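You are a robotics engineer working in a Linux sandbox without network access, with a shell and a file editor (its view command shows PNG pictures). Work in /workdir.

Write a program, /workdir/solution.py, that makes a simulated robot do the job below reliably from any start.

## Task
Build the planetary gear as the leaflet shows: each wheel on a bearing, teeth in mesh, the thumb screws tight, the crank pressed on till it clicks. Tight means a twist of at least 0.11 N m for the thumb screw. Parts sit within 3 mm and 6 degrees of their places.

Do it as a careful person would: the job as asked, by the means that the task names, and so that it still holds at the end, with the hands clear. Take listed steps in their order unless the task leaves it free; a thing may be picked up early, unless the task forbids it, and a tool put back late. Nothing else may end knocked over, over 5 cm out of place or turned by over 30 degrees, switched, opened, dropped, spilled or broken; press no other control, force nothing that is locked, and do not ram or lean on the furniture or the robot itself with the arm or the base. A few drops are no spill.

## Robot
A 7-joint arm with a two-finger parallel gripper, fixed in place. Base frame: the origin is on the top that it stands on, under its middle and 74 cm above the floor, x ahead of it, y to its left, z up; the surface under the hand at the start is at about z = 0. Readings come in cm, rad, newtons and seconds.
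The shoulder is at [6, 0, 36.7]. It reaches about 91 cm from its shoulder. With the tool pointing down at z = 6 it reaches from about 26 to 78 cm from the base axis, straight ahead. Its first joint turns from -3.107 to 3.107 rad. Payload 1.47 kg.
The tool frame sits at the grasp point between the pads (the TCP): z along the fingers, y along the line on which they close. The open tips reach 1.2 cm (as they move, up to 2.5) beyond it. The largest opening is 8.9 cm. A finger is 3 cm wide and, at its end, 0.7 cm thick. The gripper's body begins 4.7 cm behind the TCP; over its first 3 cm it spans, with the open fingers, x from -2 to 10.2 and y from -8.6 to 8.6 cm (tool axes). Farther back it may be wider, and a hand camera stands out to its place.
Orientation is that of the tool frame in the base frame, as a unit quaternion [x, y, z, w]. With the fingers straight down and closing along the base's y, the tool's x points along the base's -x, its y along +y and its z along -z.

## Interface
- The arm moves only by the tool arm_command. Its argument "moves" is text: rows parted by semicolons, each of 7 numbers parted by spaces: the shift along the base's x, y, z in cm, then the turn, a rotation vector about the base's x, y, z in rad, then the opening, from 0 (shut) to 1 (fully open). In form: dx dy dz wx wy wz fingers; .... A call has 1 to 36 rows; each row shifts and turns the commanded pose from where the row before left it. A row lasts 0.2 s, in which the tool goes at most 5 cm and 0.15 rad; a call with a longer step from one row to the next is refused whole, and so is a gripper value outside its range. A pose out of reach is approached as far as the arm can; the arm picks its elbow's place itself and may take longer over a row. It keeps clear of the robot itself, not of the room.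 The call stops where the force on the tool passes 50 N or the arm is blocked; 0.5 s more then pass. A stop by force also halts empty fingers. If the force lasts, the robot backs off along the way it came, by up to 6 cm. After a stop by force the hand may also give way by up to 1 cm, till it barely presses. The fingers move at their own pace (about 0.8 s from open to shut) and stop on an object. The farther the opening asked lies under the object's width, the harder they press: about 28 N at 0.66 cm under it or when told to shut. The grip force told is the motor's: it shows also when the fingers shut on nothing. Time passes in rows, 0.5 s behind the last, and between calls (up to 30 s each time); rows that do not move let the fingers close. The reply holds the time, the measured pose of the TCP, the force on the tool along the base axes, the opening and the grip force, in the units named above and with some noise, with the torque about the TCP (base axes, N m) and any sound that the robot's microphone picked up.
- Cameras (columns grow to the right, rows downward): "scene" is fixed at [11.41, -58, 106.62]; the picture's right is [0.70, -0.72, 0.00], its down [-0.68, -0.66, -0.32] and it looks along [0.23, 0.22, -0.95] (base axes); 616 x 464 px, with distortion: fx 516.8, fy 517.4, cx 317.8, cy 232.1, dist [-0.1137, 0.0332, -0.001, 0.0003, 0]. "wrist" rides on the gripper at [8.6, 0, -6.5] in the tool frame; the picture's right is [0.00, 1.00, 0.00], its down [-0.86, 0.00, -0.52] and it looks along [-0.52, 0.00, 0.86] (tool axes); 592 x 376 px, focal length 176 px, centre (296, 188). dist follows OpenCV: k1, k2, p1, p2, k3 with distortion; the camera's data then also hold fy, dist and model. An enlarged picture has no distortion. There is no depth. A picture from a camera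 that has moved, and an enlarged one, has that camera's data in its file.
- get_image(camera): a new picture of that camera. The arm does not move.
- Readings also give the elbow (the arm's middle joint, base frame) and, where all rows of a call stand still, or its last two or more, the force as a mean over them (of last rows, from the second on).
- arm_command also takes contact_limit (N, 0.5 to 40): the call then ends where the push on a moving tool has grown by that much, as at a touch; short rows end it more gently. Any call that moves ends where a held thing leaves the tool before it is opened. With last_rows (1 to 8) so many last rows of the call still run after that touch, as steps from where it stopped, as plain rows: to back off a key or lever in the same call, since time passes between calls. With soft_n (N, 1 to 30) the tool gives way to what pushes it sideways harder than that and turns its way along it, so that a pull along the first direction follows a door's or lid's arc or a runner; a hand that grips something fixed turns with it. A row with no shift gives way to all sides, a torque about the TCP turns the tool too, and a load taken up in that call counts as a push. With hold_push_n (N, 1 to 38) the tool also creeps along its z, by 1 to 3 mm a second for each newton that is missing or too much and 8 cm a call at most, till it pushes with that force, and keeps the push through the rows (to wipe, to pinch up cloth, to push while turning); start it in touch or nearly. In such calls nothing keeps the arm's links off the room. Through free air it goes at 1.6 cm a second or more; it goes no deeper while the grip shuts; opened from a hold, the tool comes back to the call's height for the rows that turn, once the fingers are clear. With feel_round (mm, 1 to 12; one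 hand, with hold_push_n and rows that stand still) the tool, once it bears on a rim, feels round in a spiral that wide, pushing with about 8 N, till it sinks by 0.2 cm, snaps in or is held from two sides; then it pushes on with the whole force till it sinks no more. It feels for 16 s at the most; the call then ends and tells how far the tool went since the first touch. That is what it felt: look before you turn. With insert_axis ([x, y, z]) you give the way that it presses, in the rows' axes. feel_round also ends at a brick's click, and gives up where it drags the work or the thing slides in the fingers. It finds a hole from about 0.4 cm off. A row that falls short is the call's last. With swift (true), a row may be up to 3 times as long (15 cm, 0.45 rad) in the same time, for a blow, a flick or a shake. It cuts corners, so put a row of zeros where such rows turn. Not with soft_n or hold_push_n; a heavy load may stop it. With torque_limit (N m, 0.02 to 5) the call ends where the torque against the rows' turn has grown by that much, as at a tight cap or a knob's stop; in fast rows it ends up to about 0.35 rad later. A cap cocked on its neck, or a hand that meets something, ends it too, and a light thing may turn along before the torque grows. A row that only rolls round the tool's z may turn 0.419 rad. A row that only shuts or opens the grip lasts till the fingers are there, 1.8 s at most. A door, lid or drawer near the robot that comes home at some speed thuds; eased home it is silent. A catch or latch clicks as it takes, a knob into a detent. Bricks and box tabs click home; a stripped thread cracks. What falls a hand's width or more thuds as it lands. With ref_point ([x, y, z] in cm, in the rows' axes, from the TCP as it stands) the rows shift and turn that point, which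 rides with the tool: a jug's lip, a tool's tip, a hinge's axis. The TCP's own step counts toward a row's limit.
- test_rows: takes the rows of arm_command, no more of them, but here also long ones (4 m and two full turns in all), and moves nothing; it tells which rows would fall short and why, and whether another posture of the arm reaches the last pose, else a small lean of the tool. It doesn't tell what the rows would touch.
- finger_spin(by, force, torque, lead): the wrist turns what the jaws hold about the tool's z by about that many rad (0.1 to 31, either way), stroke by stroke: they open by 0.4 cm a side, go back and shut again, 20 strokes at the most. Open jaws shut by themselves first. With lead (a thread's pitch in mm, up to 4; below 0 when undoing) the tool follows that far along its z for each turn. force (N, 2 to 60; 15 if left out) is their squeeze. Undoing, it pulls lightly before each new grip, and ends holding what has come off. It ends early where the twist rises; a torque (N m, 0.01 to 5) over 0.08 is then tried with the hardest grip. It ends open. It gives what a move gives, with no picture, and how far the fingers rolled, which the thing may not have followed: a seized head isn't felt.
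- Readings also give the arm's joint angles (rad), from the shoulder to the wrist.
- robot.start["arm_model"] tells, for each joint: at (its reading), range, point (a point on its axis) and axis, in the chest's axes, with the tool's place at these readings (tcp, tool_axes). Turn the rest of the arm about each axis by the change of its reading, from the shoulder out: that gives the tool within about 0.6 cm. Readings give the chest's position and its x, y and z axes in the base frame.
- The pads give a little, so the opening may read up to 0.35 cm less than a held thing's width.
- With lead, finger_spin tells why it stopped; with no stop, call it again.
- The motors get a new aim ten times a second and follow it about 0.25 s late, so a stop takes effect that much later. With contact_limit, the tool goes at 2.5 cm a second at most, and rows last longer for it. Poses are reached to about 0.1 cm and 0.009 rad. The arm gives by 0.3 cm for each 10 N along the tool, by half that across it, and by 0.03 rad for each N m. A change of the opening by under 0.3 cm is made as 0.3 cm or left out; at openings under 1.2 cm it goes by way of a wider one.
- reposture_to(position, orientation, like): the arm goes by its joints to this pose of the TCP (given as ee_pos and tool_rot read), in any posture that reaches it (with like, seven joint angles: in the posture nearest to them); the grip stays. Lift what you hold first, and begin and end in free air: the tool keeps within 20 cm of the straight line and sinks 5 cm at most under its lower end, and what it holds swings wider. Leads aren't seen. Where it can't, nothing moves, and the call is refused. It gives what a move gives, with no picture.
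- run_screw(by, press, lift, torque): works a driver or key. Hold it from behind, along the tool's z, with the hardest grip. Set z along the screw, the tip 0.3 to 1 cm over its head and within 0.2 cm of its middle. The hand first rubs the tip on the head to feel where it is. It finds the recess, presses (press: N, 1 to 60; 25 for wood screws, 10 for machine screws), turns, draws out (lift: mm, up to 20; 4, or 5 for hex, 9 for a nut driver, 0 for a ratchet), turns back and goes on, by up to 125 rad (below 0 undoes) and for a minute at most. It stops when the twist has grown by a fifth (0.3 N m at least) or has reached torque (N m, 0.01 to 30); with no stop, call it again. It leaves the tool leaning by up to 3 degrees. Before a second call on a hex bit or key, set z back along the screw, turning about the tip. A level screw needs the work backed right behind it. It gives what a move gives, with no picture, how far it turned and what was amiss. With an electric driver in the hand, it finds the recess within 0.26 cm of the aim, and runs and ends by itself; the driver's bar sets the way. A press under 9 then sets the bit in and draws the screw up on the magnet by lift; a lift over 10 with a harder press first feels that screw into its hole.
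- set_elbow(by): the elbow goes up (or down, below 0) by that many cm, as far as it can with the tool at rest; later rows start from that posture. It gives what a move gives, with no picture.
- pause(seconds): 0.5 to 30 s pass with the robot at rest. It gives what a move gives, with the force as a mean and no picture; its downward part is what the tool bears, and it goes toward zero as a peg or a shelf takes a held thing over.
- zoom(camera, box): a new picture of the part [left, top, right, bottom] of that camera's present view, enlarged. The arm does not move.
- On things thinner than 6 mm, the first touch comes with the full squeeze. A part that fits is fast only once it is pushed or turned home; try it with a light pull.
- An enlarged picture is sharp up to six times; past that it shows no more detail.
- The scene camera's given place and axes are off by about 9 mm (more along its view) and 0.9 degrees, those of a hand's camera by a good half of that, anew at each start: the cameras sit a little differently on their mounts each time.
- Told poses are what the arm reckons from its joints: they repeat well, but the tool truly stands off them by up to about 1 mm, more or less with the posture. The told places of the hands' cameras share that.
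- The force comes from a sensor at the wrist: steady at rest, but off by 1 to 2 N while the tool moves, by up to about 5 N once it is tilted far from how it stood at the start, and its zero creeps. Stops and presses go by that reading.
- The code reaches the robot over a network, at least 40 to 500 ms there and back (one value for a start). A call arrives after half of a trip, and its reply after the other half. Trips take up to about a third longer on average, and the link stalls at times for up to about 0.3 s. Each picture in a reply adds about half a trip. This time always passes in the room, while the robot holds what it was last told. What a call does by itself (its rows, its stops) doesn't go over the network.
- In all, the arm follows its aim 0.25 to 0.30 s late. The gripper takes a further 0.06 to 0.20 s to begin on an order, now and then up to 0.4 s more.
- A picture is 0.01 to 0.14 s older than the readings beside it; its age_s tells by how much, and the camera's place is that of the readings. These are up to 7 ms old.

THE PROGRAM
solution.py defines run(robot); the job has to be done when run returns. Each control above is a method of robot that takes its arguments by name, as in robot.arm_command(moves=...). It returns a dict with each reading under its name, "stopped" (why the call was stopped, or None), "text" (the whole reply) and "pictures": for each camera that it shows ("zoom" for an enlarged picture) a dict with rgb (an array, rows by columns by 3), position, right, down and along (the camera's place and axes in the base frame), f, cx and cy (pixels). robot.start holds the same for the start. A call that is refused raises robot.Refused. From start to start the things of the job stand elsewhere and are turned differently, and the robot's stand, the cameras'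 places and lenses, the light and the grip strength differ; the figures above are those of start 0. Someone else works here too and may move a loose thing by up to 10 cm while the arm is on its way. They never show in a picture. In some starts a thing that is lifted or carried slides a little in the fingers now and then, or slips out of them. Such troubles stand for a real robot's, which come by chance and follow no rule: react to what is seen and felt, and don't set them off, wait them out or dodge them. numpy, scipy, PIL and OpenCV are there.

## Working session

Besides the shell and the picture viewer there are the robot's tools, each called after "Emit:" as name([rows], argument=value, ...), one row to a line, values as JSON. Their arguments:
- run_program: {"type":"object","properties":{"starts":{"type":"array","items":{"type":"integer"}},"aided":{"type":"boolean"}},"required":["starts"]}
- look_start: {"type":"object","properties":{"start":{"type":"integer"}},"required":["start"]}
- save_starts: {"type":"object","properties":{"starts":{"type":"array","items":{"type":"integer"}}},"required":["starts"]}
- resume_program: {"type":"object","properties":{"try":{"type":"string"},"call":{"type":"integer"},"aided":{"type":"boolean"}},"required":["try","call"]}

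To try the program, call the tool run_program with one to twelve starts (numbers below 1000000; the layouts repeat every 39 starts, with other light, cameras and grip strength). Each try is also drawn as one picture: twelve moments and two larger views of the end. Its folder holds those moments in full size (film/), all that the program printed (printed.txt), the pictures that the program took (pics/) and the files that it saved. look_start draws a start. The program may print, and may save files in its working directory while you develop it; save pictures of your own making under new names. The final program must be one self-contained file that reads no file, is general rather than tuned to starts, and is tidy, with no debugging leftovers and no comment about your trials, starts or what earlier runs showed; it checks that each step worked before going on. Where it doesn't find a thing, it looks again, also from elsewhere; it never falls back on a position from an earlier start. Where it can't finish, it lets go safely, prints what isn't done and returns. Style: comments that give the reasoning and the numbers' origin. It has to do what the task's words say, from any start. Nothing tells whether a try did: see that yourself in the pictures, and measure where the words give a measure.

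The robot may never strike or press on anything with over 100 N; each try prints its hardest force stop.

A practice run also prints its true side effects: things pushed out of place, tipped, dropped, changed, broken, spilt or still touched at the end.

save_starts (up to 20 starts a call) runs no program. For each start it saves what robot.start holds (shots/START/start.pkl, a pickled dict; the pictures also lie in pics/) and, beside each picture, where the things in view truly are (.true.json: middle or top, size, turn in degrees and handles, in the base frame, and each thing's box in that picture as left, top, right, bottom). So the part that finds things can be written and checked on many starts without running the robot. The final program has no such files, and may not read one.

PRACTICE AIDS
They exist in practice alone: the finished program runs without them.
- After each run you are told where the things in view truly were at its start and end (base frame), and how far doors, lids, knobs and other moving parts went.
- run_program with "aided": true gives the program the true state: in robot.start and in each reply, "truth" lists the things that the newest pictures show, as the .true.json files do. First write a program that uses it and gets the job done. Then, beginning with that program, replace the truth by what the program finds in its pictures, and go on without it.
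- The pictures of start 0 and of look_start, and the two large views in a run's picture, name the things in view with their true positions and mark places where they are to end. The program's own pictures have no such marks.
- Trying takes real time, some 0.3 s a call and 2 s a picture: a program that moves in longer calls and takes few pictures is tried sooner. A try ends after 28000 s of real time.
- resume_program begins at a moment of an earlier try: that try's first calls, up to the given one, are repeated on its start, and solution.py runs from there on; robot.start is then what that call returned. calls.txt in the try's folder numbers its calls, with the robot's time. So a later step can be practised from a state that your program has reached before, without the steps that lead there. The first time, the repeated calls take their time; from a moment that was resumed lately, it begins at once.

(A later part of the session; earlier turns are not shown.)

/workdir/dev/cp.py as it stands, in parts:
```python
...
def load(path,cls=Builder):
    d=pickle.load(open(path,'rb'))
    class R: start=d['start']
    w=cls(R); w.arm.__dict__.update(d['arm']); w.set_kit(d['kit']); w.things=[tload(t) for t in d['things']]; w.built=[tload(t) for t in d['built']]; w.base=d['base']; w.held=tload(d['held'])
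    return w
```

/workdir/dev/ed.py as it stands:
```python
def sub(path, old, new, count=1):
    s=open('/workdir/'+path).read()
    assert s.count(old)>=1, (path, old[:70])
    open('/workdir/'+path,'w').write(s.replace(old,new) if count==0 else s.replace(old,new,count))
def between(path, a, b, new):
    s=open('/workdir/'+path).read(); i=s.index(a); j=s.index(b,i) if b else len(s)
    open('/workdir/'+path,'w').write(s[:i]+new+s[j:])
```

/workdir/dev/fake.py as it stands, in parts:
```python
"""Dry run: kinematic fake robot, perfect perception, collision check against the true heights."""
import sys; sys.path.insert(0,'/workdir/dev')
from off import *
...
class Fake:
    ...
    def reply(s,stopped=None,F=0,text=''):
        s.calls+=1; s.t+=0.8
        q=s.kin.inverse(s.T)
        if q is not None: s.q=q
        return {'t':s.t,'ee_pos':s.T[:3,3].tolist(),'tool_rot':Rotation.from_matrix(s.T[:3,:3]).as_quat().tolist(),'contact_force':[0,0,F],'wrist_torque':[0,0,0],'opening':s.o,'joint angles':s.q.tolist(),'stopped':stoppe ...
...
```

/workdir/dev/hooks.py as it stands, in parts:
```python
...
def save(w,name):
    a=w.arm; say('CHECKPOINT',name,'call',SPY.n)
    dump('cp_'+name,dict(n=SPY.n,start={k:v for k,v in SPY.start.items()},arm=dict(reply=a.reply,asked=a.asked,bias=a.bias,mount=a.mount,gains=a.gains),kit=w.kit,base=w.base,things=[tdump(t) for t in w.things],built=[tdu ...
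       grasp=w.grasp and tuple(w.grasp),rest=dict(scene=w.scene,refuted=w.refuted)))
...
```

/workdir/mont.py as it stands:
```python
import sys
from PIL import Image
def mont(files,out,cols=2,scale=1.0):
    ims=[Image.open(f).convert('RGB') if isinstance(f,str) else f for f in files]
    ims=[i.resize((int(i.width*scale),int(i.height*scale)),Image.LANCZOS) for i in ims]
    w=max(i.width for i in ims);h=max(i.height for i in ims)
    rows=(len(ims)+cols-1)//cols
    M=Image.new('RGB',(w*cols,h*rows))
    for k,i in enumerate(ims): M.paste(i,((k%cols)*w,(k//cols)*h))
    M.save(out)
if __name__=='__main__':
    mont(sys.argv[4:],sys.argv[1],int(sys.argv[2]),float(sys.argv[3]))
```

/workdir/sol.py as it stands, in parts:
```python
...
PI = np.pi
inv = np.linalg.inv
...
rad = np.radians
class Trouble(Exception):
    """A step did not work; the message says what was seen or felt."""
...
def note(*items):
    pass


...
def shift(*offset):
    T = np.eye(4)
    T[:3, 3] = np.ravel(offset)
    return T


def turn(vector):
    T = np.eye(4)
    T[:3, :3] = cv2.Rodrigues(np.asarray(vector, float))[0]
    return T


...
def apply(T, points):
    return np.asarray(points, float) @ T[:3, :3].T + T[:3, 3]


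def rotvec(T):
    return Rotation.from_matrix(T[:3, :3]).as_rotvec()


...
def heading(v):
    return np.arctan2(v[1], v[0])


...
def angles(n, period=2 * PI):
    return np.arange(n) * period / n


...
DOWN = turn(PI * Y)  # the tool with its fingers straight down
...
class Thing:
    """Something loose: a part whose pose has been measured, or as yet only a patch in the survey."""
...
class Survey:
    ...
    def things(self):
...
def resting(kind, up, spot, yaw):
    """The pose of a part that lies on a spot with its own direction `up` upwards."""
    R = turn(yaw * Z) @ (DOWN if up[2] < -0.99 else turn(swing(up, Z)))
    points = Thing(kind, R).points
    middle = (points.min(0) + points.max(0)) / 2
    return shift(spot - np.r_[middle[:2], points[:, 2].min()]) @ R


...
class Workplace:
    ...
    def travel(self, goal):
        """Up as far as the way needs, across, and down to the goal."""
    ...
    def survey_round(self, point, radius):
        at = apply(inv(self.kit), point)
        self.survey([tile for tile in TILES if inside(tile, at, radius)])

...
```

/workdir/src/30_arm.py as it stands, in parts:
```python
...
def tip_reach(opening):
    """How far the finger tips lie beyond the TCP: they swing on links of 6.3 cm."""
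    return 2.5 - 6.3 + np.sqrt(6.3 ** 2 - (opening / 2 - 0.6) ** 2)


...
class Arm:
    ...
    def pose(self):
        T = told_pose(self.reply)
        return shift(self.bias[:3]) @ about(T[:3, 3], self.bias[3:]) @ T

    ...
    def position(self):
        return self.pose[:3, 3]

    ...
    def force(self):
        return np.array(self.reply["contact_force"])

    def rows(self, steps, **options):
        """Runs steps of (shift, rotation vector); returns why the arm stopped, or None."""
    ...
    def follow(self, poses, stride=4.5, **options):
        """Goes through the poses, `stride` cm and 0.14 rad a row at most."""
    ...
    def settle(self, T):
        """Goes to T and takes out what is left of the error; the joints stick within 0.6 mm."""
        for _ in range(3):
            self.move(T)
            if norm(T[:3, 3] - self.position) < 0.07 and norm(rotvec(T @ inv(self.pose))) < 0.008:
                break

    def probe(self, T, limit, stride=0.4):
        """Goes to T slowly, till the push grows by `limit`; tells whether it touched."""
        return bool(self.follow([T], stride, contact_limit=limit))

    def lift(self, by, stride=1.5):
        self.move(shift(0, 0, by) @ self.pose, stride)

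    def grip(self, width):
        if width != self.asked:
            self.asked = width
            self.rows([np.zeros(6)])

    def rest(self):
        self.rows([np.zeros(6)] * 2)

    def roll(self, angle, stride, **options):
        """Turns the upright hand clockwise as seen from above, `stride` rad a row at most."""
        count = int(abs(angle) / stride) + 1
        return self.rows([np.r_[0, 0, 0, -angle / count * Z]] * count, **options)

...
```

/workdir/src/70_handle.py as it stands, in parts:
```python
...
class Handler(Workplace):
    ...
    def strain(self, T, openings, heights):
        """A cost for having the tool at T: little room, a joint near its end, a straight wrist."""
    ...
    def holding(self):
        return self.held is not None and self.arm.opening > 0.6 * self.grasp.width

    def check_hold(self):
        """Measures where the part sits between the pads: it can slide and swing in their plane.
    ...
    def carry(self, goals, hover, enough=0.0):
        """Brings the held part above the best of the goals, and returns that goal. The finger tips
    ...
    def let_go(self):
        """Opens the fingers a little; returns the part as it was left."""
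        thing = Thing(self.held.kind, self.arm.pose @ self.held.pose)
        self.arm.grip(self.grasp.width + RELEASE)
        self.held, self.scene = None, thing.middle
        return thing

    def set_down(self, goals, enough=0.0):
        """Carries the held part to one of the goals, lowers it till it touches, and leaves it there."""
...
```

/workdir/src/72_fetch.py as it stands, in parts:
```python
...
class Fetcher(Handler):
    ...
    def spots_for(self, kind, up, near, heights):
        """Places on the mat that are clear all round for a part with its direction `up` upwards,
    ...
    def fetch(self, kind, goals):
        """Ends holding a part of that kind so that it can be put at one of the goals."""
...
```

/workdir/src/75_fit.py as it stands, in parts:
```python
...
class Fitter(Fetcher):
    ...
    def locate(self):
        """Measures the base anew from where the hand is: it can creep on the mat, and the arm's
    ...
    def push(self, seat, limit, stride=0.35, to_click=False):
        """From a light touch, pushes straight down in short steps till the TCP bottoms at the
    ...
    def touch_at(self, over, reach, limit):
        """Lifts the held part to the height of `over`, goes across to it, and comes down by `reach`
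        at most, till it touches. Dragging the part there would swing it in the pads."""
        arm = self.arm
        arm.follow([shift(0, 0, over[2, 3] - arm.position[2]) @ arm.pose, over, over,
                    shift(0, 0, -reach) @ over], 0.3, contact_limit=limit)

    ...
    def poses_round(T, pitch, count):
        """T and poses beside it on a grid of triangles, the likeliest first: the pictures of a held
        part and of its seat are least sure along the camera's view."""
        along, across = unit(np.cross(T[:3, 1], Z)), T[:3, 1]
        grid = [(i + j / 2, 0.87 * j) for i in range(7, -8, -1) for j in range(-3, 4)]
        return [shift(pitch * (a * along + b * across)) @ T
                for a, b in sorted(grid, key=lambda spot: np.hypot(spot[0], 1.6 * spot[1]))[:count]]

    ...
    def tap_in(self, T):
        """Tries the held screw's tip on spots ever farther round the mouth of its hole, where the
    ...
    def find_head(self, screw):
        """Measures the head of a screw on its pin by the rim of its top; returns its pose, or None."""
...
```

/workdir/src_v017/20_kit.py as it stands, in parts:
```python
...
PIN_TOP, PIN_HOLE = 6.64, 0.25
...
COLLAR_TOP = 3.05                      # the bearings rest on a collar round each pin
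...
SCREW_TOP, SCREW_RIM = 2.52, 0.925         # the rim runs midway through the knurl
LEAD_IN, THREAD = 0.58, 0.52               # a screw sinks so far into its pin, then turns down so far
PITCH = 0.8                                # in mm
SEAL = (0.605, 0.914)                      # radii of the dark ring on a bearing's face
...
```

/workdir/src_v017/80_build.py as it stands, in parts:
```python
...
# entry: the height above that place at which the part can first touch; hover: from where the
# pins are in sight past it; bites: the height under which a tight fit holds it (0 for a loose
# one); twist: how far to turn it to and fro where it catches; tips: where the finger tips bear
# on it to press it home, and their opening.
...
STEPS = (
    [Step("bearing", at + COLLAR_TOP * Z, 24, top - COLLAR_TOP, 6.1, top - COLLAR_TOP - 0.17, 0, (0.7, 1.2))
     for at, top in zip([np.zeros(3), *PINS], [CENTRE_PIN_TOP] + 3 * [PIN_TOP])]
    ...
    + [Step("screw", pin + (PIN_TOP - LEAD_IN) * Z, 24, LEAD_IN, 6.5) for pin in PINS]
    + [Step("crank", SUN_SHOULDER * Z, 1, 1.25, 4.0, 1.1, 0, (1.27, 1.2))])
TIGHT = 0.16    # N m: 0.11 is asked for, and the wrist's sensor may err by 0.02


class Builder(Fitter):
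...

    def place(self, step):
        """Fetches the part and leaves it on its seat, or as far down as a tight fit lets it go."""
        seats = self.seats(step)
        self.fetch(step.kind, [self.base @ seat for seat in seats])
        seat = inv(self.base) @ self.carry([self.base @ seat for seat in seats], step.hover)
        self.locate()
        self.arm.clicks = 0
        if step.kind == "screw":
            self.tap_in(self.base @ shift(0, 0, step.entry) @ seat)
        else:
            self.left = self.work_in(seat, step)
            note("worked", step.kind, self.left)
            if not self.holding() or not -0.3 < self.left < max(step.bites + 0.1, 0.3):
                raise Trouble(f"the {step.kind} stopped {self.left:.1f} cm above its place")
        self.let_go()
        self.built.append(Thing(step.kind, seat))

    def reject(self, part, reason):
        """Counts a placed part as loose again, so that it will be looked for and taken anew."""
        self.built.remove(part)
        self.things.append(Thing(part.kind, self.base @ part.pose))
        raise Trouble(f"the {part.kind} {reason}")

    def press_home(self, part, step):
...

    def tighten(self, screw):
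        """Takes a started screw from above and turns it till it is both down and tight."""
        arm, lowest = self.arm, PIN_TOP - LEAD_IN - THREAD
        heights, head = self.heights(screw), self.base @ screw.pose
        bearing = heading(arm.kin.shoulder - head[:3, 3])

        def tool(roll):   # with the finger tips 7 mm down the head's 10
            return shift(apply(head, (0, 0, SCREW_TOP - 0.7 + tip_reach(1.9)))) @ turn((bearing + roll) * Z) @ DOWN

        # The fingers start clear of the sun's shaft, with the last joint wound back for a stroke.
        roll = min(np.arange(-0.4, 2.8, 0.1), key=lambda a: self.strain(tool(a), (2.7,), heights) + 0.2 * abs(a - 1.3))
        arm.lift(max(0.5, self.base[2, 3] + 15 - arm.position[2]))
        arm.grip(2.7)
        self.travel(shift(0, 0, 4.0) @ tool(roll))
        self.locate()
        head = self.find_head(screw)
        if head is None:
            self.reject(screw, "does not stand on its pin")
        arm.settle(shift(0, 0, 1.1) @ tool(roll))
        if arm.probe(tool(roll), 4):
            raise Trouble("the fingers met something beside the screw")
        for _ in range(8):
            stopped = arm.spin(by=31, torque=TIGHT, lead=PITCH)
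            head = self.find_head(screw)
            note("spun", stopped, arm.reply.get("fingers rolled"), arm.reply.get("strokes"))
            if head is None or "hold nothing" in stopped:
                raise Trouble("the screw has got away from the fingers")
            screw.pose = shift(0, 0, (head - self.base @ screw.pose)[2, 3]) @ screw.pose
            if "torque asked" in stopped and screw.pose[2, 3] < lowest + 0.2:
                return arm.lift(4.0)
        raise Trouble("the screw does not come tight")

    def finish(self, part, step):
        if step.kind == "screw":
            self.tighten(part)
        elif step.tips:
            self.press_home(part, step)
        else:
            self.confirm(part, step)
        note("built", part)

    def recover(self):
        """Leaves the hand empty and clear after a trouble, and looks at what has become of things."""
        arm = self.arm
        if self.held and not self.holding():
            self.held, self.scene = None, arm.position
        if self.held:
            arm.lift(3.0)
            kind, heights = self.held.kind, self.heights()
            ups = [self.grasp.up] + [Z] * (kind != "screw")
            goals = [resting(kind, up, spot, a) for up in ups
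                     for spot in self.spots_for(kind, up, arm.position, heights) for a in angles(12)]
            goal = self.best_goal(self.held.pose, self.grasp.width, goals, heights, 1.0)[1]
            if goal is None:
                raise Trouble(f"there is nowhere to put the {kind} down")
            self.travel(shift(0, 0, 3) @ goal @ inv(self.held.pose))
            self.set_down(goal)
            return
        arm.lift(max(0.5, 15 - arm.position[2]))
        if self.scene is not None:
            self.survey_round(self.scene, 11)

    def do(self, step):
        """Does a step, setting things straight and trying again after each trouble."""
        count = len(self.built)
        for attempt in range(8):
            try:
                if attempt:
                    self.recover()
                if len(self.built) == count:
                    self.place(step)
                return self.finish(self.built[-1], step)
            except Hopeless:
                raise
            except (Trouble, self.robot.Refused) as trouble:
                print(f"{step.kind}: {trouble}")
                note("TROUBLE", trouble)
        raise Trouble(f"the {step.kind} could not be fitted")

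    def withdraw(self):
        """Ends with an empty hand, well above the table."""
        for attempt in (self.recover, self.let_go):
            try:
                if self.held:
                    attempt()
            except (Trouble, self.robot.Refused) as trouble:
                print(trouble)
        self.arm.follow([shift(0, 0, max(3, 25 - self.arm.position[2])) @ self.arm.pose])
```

```bash
cd /workdir && sed -n '/def work_in/,/def find_head/p' src_v017/75_fit.py; sed -n '/def carry/,$p' src_v017/70_handle.py; sed -n '/def spin/,/def reposture/p' src_v017/30_arm.py; cat dev/ed.py; W=220 dev/lg.sh 017_start17 722 765 all
```

```text
    def work_in(self, seat, step):
        """Lowers the held part onto its seat, stirring it where it catches, till it is down or a
        tight fit has taken hold of it. Returns the height left."""
        arm = self.arm
        T = self.base @ seat @ inv(self.held.pose)
        arm.settle(shift(0, 0, step.entry + 0.3) @ T)
        radius = 0.18
        for _ in range(7):
            before = arm.position[2] - T[2, 3]
            arm.probe(shift(0, 0, -before - 0.4) @ arm.pose, 3)
            left = arm.position[2] - T[2, 3]
            note("lowered", left, (arm.position - T[:3, 3])[:2])
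            if left < 0.2 or radius > 0.4 or not self.holding():
                break
            self.stir(radius, apply(self.base, seat[:3, 3]), step.twist * radius / 0.18, 0.3 if step.bites else 0.2)
            if arm.position[2] - T[2, 3] < step.bites:
                break
            radius += 0.08 * (arm.position[2] - T[2, 3] > before - 0.6)
        return self.push(T[2, 3], 9, 0.25)

    def tap_in(self, mouth):
        """Tries the held screw's tip on spots ever farther round the mouth of its hole, till it
        goes in. Dragging it over the carrier would swing it in the pads."""
        arm = self.arm
        T = mouth @ inv(self.held.pose)
        along, across = unit(np.cross(T[:3, 1], Z)), T[:3, 1]
        grid = [np.array([i + j / 2, 0.87 * j]) * 0.1 for i in range(-7, 8) for j in range(-3, 4)]
        arm.settle(shift(0, 0, 0.45) @ T)
        arm.rest()
        free = arm.force
        # The pictures of the screw and of the hole are least sure along the camera's view.
        for a, b in sorted(grid, key=lambda spot: np.hypot(spot[0], 1.6 * spot[1]))[:45]:
            over = shift(a * along + b * across + 0.45 * Z) @ T
            arm.follow([shift(0, 0, over[2, 3] - arm.position[2]) @ arm.pose, over, over,
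                        shift(0, 0, -0.45 - LEAD_IN - 0.4) @ over], 0.3, contact_limit=2.5)
            depth = T[2, 3] - arm.position[2]
            if not self.holding() or depth > LEAD_IN + 0.32:
                break
            # Once the thread has caught, a lift of 3 mm pulls on it with some 6 N.
            arm.rows([np.r_[0.15 * Z, 0, 0, 0]] * 2 + [np.zeros(6)] * 3)
            note("tap", np.array([a, b]), arm.position - T[:3, 3], depth, arm.force - free)
            if arm.force[2] < free[2] - 2.5 or depth > LEAD_IN - 0.15:
                return arm.rows([np.r_[-0.3 * Z, 0, 0, 0]])
        raise Trouble("the screw's tip did not find the thread")

    def find_head(self, screw):
    def carry(self, goals, hover):
        """Brings the held part above the best of the goals, and returns that goal."""
        cost, goal = self.best_goal(self.held.pose, self.grasp.width, goals, self.heights())
        if goal is None:
            raise Trouble(f"there is no room to put the {self.held.kind} down as it is held")
        note("goal", cost)
        self.travel(shift(0, 0, hover) @ goal @ inv(self.held.pose))
        self.check_hold()
        return goal

    def let_go(self):
        """Opens the fingers a little; returns the part as it was left."""
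        thing = Thing(self.held.kind, self.arm.pose @ self.held.pose)
        self.arm.grip(self.grasp.width + RELEASE)
        self.held, self.scene = None, thing.middle
        return thing

    def set_down(self, goal):
        """Lowers the held part from above the goal till it touches, and leaves it there."""
        T = goal @ inv(self.held.pose)
        self.arm.move(shift(0, 0, 1.2) @ T)
        self.arm.probe(shift(0, 0, -0.6) @ T, 2.5, 0.3)
        self.things.append(self.let_go())
        self.arm.lift(3.5)


    def spin(self, **options):
        """Turns what is between the jaws, stroke by stroke; returns why it stopped, or ''."""
        self.reply = self.robot.finger_spin(**options)
        self.asked = self.opening
        return self.reply["stopped"] or ""

    def reposture(self, T, q):
def sub(path, old, new, count=1):
    s=open('/workdir/'+path).read()
    assert s.count(old)>=1, (path, old[:70])
    open('/workdir/'+path,'w').write(s.replace(old,new) if count==0 else s.replace(old,new,count))
def between(path, a, b, new):
    s=open('/workdir/'+path).read(); i=s.index(a); j=s.index(b,i) if b else len(s)
    open('/workdir/'+path,'w').write(s[:i]+new+s[j:])
722 2 t972.5 [37.2 -32.29 10.23] F[-0.6 0.3 0.8] T[0.03 -0.15 0.03] o1.85 g27.2 q[-0.6 0.7 0.1 1.8 -0.6 1.3 -0.4] 
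723 8 {lim2.5} t974.7 [37.11 -32.23 9.15] F[-0.2 0.0 1.4] T[0.04 -0.07 0.03] o1.85 g27.4 q[-0.6 0.7 0.1 1.8 -0.7 1.3 -0.4] stopped in row 8: touch 
724 5 t976.3 [37.11 -32.22 9.46] F[-0.5 0.3 0.5] T[0.02 -0.12 0.03] o1.8 g27.7 q[-0.6 0.7 0.1 1.8 -0.7 1.3 -0.4] 
# tap [0 0.] [-0.07 0.04 -0.28] 0.59 [0.1 0 -0.3]
725 1 t977.1 [37.13 -32.25 9.16] F[-0.8 0.8 1.4] T[0.01 -0.11 0.04] o1.8 g28.0 q[-0.6 0.7 0.1 1.8 -0.7 1.3 -0.4] 
726 1 t978.1 [37.13 -32.25 9.15] F[-0.4 0.4 1.0] T[0.0 -0.13 0.05] o2.53 g0.0 q[-0.6 0.7 0.1 1.8 -0.7 1.3 -0.4] 
727 4 t979.6 [37.16 -32.17 14.96] F[-0.4 0.2 0.8] T[0.03 -0.11 0.03] o2.53 g0.0 q[-0.6 0.6 0.1 1.8 -0.6 1.4 -0.5] 
728 1 t980.4 [37.18 -32.21 14.95] F[-0.4 0.2 0.9] T[0.04 -0.12 0.03] o2.53 g0.0 q[-0.6 0.6 0.1 1.8 -0.6 1.4 -0.5] 
729 8 t982.6 [35.06 -32.99 14.4] F[-0.2 0.4 0.3] T[-0.05 0.01 -0.02] o2.53 g0.1 q[-1.1 0.2 0.3 2.4 -0.1 0.6 -1.3] 
730 zoom
# locate 730 [-0.05 0.04 -0.05] -0.0 0.88
731 zoom
# head 731 0.69 [0.03 0.03 6.14]
732 1 t984.2 [35.17 -32.78 11.37] F[0.2 0.5 0.7] T[-0.05 0.04 0.0] o2.53 g0.1 q[-1.1 0.3 0.2 2.4 -0.2 0.5 -1.3] 
733 1 t985.0 [35.07 -32.84 11.36] F[0.0 0.4 0.5] T[-0.05 0.01 -0.01] o2.53 g0.1 q[-1.1 0.3 0.2 2.4 -0.2 0.5 -1.3] 
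734 1 t985.8 [35.12 -32.87 11.51] F[-0.1 0.3 0.2] T[-0.04 -0.01 -0.01] o2.53 g0.1 q[-1.1 0.3 0.2 2.4 -0.2 0.5 -1.3] 
735 3 {lim4} t987.0 [35.12 -32.76 10.3] F[0.2 0.6 0.5] T[-0.06 0.05 0.0] o2.53 g0.1 q[-1.1 0.3 0.2 2.4 -0.2 0.5 -1.2] 
736 finger_ 1 {'by': 31 'torque': 0.16 'lead': 0.8} t1049.5 [35.04 -32.8 10.01] F[0.0 0.6 0.4] T[-0.07 0.02 0.0] o2.79 g0.1 q[0.1 0.6 -0.9 2.3 0.8 0.6 2.9] fingers rolled: 20.595 | strokes: 7 {'fingers rolled': 20.595 's
737 zoom
# head 737 0.72 [0.08 -0.03 5.72]
# spun 20.6 7
738 finger_ 1 {'by': 31 'torque': 0.16 'lead': 0.8} t1100.9 [35.28 -33.3 10.78] F[-0.5 0.4 1.8] T[-0.16 0.08 -0.01] o8.89 g0.2 q[-0.4 0.4 -0.4 2.3 0.3 0.5 0.1] stopped: touch {'fingers rolled': 3.142 'strokes': 2}
739 zoom
# head 739 0.18 [-0.04 -0.02 5.14]
# spun the force on the tool changed by as much as was asked; the commanded pose is now the measured one 3.14 2
# TROUBLE the screw has got away from the fingers
740 3 t1102.5 [35.17 -33.2 14.92] F[0.1 0.6 0.2] T[-0.08 0.03 -0.01] o8.89 g0.1 q[-0.4 0.2 -0.5 2.3 0.2 0.6 0.1] 
741 1 t1103.3 [35.17 -33.19 14.88] F[0.0 0.7 0.0] T[-0.08 0.02 0.0] o8.89 g0.1 q[-0.4 0.2 -0.5 2.3 0.2 0.6 0.1] 
742 9 t1105.7 [8.81 -33.8 21.57] F[0.3 0.8 0.3] T[-0.11 0.06 0.0] o8.89 g0.0 q[-0.8 -0.3 -0.7 2.7 -0.3 0.8 -0.4] 
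743 zoom
744 6 t1108.8 [20.77 -45.01 21.42] F[0.3 0.6 0.2] T[-0.07 0.06 -0.01] o8.89 g0.0 q[-0.7 0.2 -0.6 2.2 0.1 0.8 -0.5] 
745 zoom
746 6 t1111.8 [37.98 -28.43 21.47] F[-0.1 0.6 0.1] T[-0.08 0.01 0.01] o8.89 g0.1 q[-0.4 0.0 -0.4 2.4 0.0 0.8 0.1] 
747 zoom
748 5 t1113.8 [27.25 -16.44 21.35] F[0.0 0.9 0.0] T[-0.12 0.02 0.0] o8.89 g0.1 q[-0.4 -0.6 -0.2 2.9 -0.2 0.8 0.5] 
749 zoom
# survey 4 [('cra', 6, -18, 0.9), ('scr', -11, -15, 0.4), ('scr', -16, -15, 1.7), ('scr', -6, 6, 1.4), ('scr', 2, -19, 1.4), ('scr', -4, -8, 1.4)]
750 1 t1115.6 [27.32 -16.46 21.94] F[0.1 0.6 0.2] T[-0.07 0.02 0.0] o8.89 g0.0 q[-0.4 -0.6 -0.2 2.9 -0.2 0.8 0.5] 
751 1 t1117.0 [27.33 -16.46 21.93] F[0.0 0.7 0.2] T[-0.09 0.01 0.0] o2.68 g0.0 q[-0.4 -0.6 -0.2 2.9 -0.2 0.8 0.5] 
752 15 t1120.7 [35.09 -32.78 14.02] F[-0.1 0.6 0.5] T[-0.08 0.0 0.0] o2.68 g0.0 q[-0.4 0.3 -0.4 2.4 0.2 0.6 -1.5] 
753 zoom
# locate 753 [0.12 -0.89 0.01] 0.03 0.58
754 zoom
# head 754 0.73 [0.02 0.08 5.95]
755 1 t1123.0 [34.59 -33.51 11.3] F[0.4 0.7 0.3] T[-0.08 0.06 0.0] o2.68 g0.0 q[-0.5 0.3 -0.4 2.4 0.3 0.5 -1.6] 
756 1 t1123.8 [34.45 -33.39 11.2] F[0.0 0.6 0.3] T[-0.09 0.02 -0.01] o2.68 g0.0 q[-0.5 0.3 -0.4 2.4 0.3 0.5 -1.6] 
757 1 t1124.6 [34.53 -33.46 11.29] F[0.0 0.7 0.1] T[-0.09 0.02 0.0] o2.68 g0.1 q[-0.5 0.3 -0.4 2.4 0.2 0.5 -1.6] 
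758 3 {lim4} t1125.9 [34.6 -33.4 10.19] F[-0.1 0.6 0.3] T[-0.07 0.0 0.0] o2.68 g0.1 q[-0.5 0.4 -0.4 2.4 0.3 0.5 -1.6] 
759 finger_ 1 {'by': 31 'torque': 0.16 'lead': 0.8} t1174.3 [34.44 -33.47 10.03] F[0.2 0.7 0.1] T[-0.06 0.05 0.0] o2.84 g0.0 q[0.1 0.6 -0.9 2.3 0.8 0.6 1.8] fingers rolled: 13.439 | strokes: 6 | stopped: the twist at the
760 zoom
# head 760 0.65 [0 -0.02 5.58]
# spun the twist at the wrist rose to the torque asked for 13.44 6
761 3 t1176.1 [34.34 -33.45 14.05] F[0.2 0.7 0.0] T[-0.08 0.05 -0.01] o2.84 g0.1 q[0.2 0.5 -1.0 2.3 0.7 0.7 1.9] 
# BUILT screw t 1176.1 base [-0.16 -0.76 -0.01] 0.06
# CHECKPOINT 14 call 761
762 1 t1177.7 [34.35 -33.48 14.05] F[0.1 0.7 0.1] T[-0.08 0.04 -0.01] o8.84 g0.2 q[0.2 0.5 -1.0 2.3 0.7 0.7 1.9] 
763 11 t1180.5 [55.32 -49.81 10.3] F[0.1 1.0 0.2] T[-0.14 0.03 0.0] o8.84 g0.1 q[-0.5 1.2 -0.6 0.9 0.6 1.2 1.9] 
764 zoom
765 5 t1182.5 [48.58 -51.47 10.19] F[0.2 0.7 0.3] T[-0.07 0.04 0.0] o8.84 g0.1 q[-0.5 1.1 -0.6 1.2 0.7 1.0 1.7] 
```

```bash
cd /workdir && cat > /tmp/p1.py <<'EOF'
import sys; sys.path.insert(0,'/workdir/dev')
from ed import *
B='src/80_build.py'
sub(B,'''# pins are in sight past it; bites: the height under which a tight fit holds it (0 for a loose
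# one); twist''','''# pins are in sight past it; bites: the height under which a tight fit may hold it (0 for a loose
# one); twist''')
sub(B,"24, top - COLLAR_TOP, 6.1, top - COLLAR_TOP - 0.17, 0, (0.7, 1.2))","24, top - COLLAR_TOP, 6.1, top - COLLAR_TOP, 0, (0.7, 1.2))")
sub(B,"1, 1.25, 4.0, 1.1, 0, (1.27, 1.2))","1, 1.25, 4.0, 1.25, 0, (1.27, 1.2))")
sub(B,'''TIGHT = 0.16    # N m: 0.11 is asked for, and the wrist's sensor may err by 0.02
''','''TIGHT = 0.16    # N m: 0.11 is asked for, and the wrist's sensor may err by 0.02
STROKE = 1.4    # how far the fingers can turn a screw without coming near the sun's shaft
''')
between(B,"    def place(self, step):","    def reject(",'''    def place(self, step):
        """Fetches the part and leaves it on its seat, or as far down as a tight fit lets it go."""
        arm, seats = self.arm, self.seats(step)
        self.fetch(step.kind, [self.base @ seat for seat in seats])
        seat = inv(self.base) @ self.carry([self.base @ seat for seat in seats], step.hover)
        if not self.check_hold():
            raise Trouble(f"the {step.kind} does not show where it should be between the fingers")
        self.locate()
        arm.clicks = 0
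        T, axis = self.base @ seat @ inv(self.held.pose), apply(self.base, step.place)
        arm.settle(shift(0, 0, step.entry + 0.4) @ T)
        if step.kind == "screw":
            self.tap_in(shift(0, 0, step.entry) @ T)
        else:
            (self.work_in if step.bites < step.entry else self.find_mouth)(T, step, axis)
            self.left = self.push(T[2, 3], 9, 0.25)
            note("worked", step.kind, self.left)
            if not self.holding() or not -0.55 < self.left < step.bites + 0.3:
                raise Trouble(f"the {step.kind} stopped {self.left:.1f} cm above its place")
        self.let_go()
        self.built.append(Thing(step.kind, seat))

''')
between(B,"    def tighten(self, screw):","    def finish(",'''    def tighten(self, screw):
        """Takes a started screw from above and turns it till it is both down and tight."""
        arm, lowest = self.arm, PIN_TOP - LEAD_IN - THREAD
        heights, head = self.heights(screw), self.base @ screw.pose
        outward = heading((head - self.base)[:3, 3])

        def tool(roll):   # the finger tips start level with the underside of the head, which sinks
            tips = apply(head, (0, 0, SCREW_TOP - 1.1))
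            return shift(tips + tip_reach(1.9) * Z) @ turn((outward + roll) * Z) @ DOWN

        # Midway through a stroke, the fingers close across the line from the screw to the sun.
        start = STROKE / 2 + min((0, PI), key=lambda a: sum(
            self.strain(tool(a + side * STROKE / 2), (2.6,), heights) for side in (1, -1)))
        arm.lift(max(0.5, self.base[2, 3] + 15 - arm.position[2]))
        arm.grip(2.6)
        self.travel(shift(0, 0, 4.0) @ tool(start))
        self.locate()
        head = self.find_head(screw)
        if head is None:
            self.reject(screw, "does not stand on its pin")
        arm.settle(shift(0, 0, 1.5) @ tool(start))
        if arm.probe(tool(start), 4):
            raise Trouble("the fingers met something beside the screw")
        # Fast strokes would overshoot the torque, so they end 2 mm before the screw seems due.
        tight = self.screw_down((min((head - self.base)[2, 3] - lowest, THREAD) - 0.15) / PITCH * 2 * PI)
        arm.lift(4.0)
        head = self.find_head(screw)
        if head is None:
            raise Trouble("the screw's head does not show after turning")
        screw.pose[2, 3] = (head - self.base)[2, 3]
        if not tight or screw.pose[2, 3] > lowest + 0.25:
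            raise Trouble("the screw is not both down and tight")

    def screw_down(self, free):
        """Turns the screw between the fingers stroke by stroke, fast for the first `free` rad.
        Tells whether the twist rose to TIGHT."""
        arm, turned = self.arm, 0.0
        while turned < max(free, 0) + 30:
            arm.grip(0)
            if not 1.5 < arm.opening < 2.15:
                closed = arm.opening
                arm.grip(2.6)
                raise Trouble(f"the fingers closed to {closed:.1f} cm on the screw's head")
            before, fast = arm.pose, turned + STROKE < free
            stopped = arm.roll(STROKE, 0.36 if fast else 0.05, torque_limit=TIGHT)
            rolled = -rotvec(arm.pose @ inv(before))[2]
            note("stroke", turned, rolled, stopped, arm.reply["wrist_torque"], arm.force)
            arm.grip(2.45)
            if stopped:
                return "torque" in stopped
            arm.roll(-STROKE, 0.36)
            turned += rolled
        return False

''')
between(B,"    def recover(self):","    def do(self",'''    def recover(self):
        """Leaves the hand empty and clear after a trouble, and looks at what has become of things."""
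        arm = self.arm
        if self.held and not self.holding():
            self.held, self.scene = None, arm.position
        arm.lift(max(0.5, self.base[2, 3] + 15 - arm.position[2]))
        if self.held:
            kind, heights = self.held.kind, self.heights()
            ups = [self.grasp.up] + [Z] * (kind != "screw")
            self.set_down([resting(kind, up, spot, a) for up in ups
                           for spot in self.spots_for(kind, up, arm.position, heights) for a in angles(12)], 1.0)
        elif self.scene is not None:
            self.survey_round(self.scene, 11)

''')
between(B,"    def withdraw(self):","",'''    def withdraw(self):
        """Ends with an empty hand, well above the table."""
        arm = self.arm
        try:
            if self.held:
                self.recover()
        except (Trouble, self.robot.Refused) as trouble:
            print(trouble)
        if self.holding():   # it goes down where it is, so that it does not fall
            arm.probe(shift(0, 0, -arm.position[2]) @ arm.pose, 2.5)
            self.let_go()
        arm.follow([shift(0, 0, max(3, 25 - arm.position[2])) @ arm.pose])


''')
sub('src/20_kit.py',"PITCH = 0.8                                # in mm","PITCH = 0.08")
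F='src/75_fit.py'
between(F,"        arm = self.arm\n        arm.rest()\n        free = arm.force","        raise Trouble(\"the screw's tip",'''        arm = self.arm
        arm.rest()
        free, misses = arm.force, [0.0]
        for spot in self.poses_round(shift(0, 0, 0.45) @ T, 0.1, 45):
            rim_depth = min(misses[-4:])   # with each tap the screw may creep in the pads
            self.touch_at(spot, 0.45 + rim_depth + LEAD_IN + 0.45, 2.5)
            depth = T[2, 3] - arm.position[2]
            if not self.holding() or depth > rim_depth + LEAD_IN + 0.42:
                break
            # Once the thread has caught, a lift of 3 mm pulls on it with some 6 N.
            arm.rows([np.r_[0.15 * Z, 0, 0, 0]] * 2 + [np.zeros(6)] * 3)
            note("tap", (spot - T)[:2, 3], arm.position - T[:3, 3], depth, arm.force - free)
            if arm.force[2] < free[2] - 2.5 or depth > rim_depth + LEAD_IN - 0.13:
                return arm.rows([np.r_[-0.3 * Z, 0, 0, 0]])
            misses.append(depth)
''')
EOF
python3 /tmp/p1.py && ./build.sh && grep -h "# tap" runs/017_*/log.txt runs/016_*/log.txt | sed 's/  */ /g' | awk '{print}' | sed 's/.*\] \(-\?[0-9.]*\) \[\(.*\)\]$/\1/' | tr '\n' ' ' | fold -w 200
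```

```text
0.22 0.25 0.17 0.24 0.26 0.14 0.24 0.29 0.16 0.23 0.84 0.53 0.04 0.06 0.6 0.55 0.16 0.14 0.14 0.73 0.61 0.02 0.59 0.21 0.07 0.64 0.61 0.05 0.04 0.6 0.59 -0.04 -0.03 -0.06 0.0 -0.04 -0.01 -0.03 -0.11 0
.42 -0.02 -0.11 0.58 0.66 -0.03 -0.02 0.59 0.7 0.71 0.59 0.63 0.04 0.01 0.56 0.63 0.12 0.09 0.74 -0.01 0.6 0.62 -0.05 -0.14 -0.05 -0.05 -0.04 -0.03 -0.02 -0.13 0.14 -0.15 -0.15 -0.04 -0.03 -0.12 -0.13
 -0.14 -0.14 -0.04 -0.02 -0.11 -0.13 -0.15 -0.13 -0.14 -0.02 -0.21 -0.22 -0.11 -0.23 -0.21 -0.22 -0.04 -0.1 -0.23 -0.1 -0.21 -0.21 0.44 0.57 0.19 0.61 0.05 0.07 0.65 0.57 0.13 -0.0 0.55 0.1 0.12 0.67 
# tap [0. 0.] [-0.04 0.03 -0.03] # tap [-0.1 0. ] [-0.04 -0.11 -0.05] # tap [0.1 0. ] [ 0.04 0.11 -0.05] # tap [-0.05 0.09] [-0.12 -0.05 -0.04] # tap [-0.05 -0.09] [ 0.15 -0.09 -0.04] # tap [0.05 0.09
] [-0.08 0.07 -0.03] # tap [ 0.05 -0.09] [ 0.06 0.06 -0.06] # tap [-0.2 0. ] [-0.08 -0.18 -0.05] # tap [0.2 0. ] [ 0.11 0.17 -0.49] # tap [0. 0.] [-0. -0.04 0.02] # tap [-0.1 0. ] [-0.05 -0.07 0.03] #
 tap [0.1 0. ] [ 0.06 0.11 -0.56] # tap [0. 0.] [-0.04 0.01 0.02] # tap [-0.1 0. ] [ 0.19 0.05 -0.24] # tap [0. 0.] [ 0. 0.11 -0.02] # tap [-0.1 0. ] [-0.09 -0.26 -0. ] # tap [0.1 0. ] [ 0.03 0.17 -0.
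57] # tap [0. 0.] [-0.04 -0.07 -0.07] # tap [-0.1 0. ] [-0.09 0.03 -0.09] # tap [0.1 0. ] [ 0.08 0.07 -0.07] # tap [-0.05 0.09] [-0.08 0.03 -0.06] # tap [-0.05 -0.09] [ 0.03 -0.12 -0.08] # tap [0.05 0
.09] [-0.03 0.09 -0.08] # tap [ 0.05 -0.09] [ 0.08 -0.09 -0.09] # tap [-0.2 0. ] [-0.18 -0.09 -0.1 ] # tap [0.2 0. ] [ 0.16 0.1 -0.1 ] # tap [-0.15 0.09] [-0.23 0.02 -0.09] # tap [-0.15 -0.09] [-0.06 
-0.16 -0.09] # tap [0.15 0.09] [ 0.09 0.2 -0.1 ] # tap [ 0.15 -0.09] [ 0.18 -0.03 -0.1 ] # tap [0. 0.17] [-0.07 0.07 -0.1 ] # tap [ 0. -0.17] [ 0.06 -0.08 -0.11] # tap [-0.25 0.09] [-0.25 0. -0.12] # 
tap [-0.25 -0.09] [-0.22 -0.22 -0.15] # tap [0.25 0.09] [ 0.23 0.17 -0.12] # tap [ 0.25 -0.09] [ 0.26 0.05 -0.14] # tap [-0.1 0.17] [-0.14 0.09 -0.14] # tap [-0.1 -0.17] [-0.02 -0.22 -0.12] # tap [0.1
 0.17] [-0.03 0.27 -0.11] # tap [ 0.1 -0.17] [ 0.16 -0.12 -0.1 ] # tap [-0.3 0. ] [-0.32 -0.18 -0.55] # tap [0. 0.] [ 0.01 -0. -0.53] # tap [0. 0.] [ 0.01 -0.03 -0.1 ] # tap [-0.1 0. ] [-0.17 -0.08 0.
 ] # tap [0.1 0. ] [ 0.12 0.08 -0.58] # tap [0. 0.] [ 0.05 -0.04 -0.05] # tap [-0.1 0. ] [-0.15 -0.11 -0.53] # tap [0. 0.] [-0.05 0.14 -0.11] # tap [-0.1 0. ] [-0.14 0.21 -0.09] # tap [0.1 0. ] [-0.15
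 0.24 -0.09] # tap [-0.05 0.09] [-0.15 0.24 -0.09] # tap [-0.05 -0.09] [-0.15 0.24 -0.09] # tap [0.05 0.09] [-0.16 0.26 -0.12] # tap [ 0.05 -0.09] [-0.16 0.26 -0.12] # tap [-0.2 0. ] [-0.17 0.3 -0.12]
 # tap [0.2 0. ] [-0.17 0.3 -0.12] # tap [-0.15 0.09] [-0.17 0.3 -0.12] # tap [-0.15 -0.09] [-0.17 0.3 -0.12] # tap [0.15 0.09] [-0.19 0.35 -0.1 ] # tap [ 0.15 -0.09] [-0.19 0.35 -0.1 ] # tap [0. 0.17
] [-0.19 0.35 -0.1 ] # tap [ 0. -0.17] [-0.19 0.35 -0.1 ] # tap [-0.25 0.09] [-0.21 0.41 -0.11] # tap [-0.25 -0.09] [-0.21 0.4 -0.11] # tap [0.25 0.09] [-0.21 0.4 -0.11] # tap [ 0.25 -0.09] [-0.21 0.4
 -0.11] # tap [-0.1 0.17] [-0.23 0.45 -0.11] # tap [-0.1 -0.17] [-0.23 0.45 -0.11] # tap [0.1 0.17] [-0.23 0.45 -0.11] # tap [ 0.1 -0.17] [-0.23 0.49 -0.11] # tap [-0.3 0. ] [-0.23 0.48 -0.11] # tap [
0.3 0. ] [-0.23 0.48 -0.11] # tap [-0.2 0.17] [-0.24 0.51 -0.11] # tap [-0.2 -0.17] [-0.24 0.51 -0.11] # tap [0.2 0.17] [-0.27 0.54 -0.1 ] # tap [ 0.2 -0.17] [-0.27 0.54 -0.1 ] # tap [-0.35 0.09] [-0.
27 0.54 -0.1 ] # tap [-0.35 -0.09] [-0.27 0.54 -0.1 ] # tap [0.35 0.09] [-0.29 0.58 -0.1 ] # tap [ 0.35 -0.09] [-0.29 0.58 -0.1 ] # tap [-0.4 0. ] [-0.29 0.58 -0.1 ] # tap [0.4 0. ] [-0.29 0.58 -0.1 ]
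 # tap [-0.3 0.17] [-0.31 0.63 -0.1 ] 
```

```bash
cd /workdir && cat > /tmp/t1.py <<'EOF'
import sys; sys.path.insert(0,'/workdir/dev')
from off import *
ims=[]
for f in ('runs/017_start10/ex790.pkl','runs/017_start45/ex804.pkl','runs/017_start8/ex860.pkl','runs/017_start8/ex905.pkl'):
    d=pickle.load(open(f,'rb'))
    for v in d['views']: ims.append(v['picture']['rgb'])
    print(f,d['kind'],apply(inv(d['kit']),d['thing']['pose'][:3,3]),d['thing']['measured'])
Image.fromarray(np.vstack([np.hstack(ims[i:i+2]) for i in range(0,8,2)])).resize((888,1128)).save('v/a.png')
EOF
python3 /tmp/t1.py
```

```text
runs/017_start10/ex790.pkl screw [13.188 -2.563  0.   ] False
runs/017_start45/ex804.pkl screw [12.062  3.25   0.   ] False
runs/017_start8/ex860.pkl crank [14.704  4.018  0.848] True
runs/017_start8/ex905.pkl crank [16.382  4.072  0.   ] False
```

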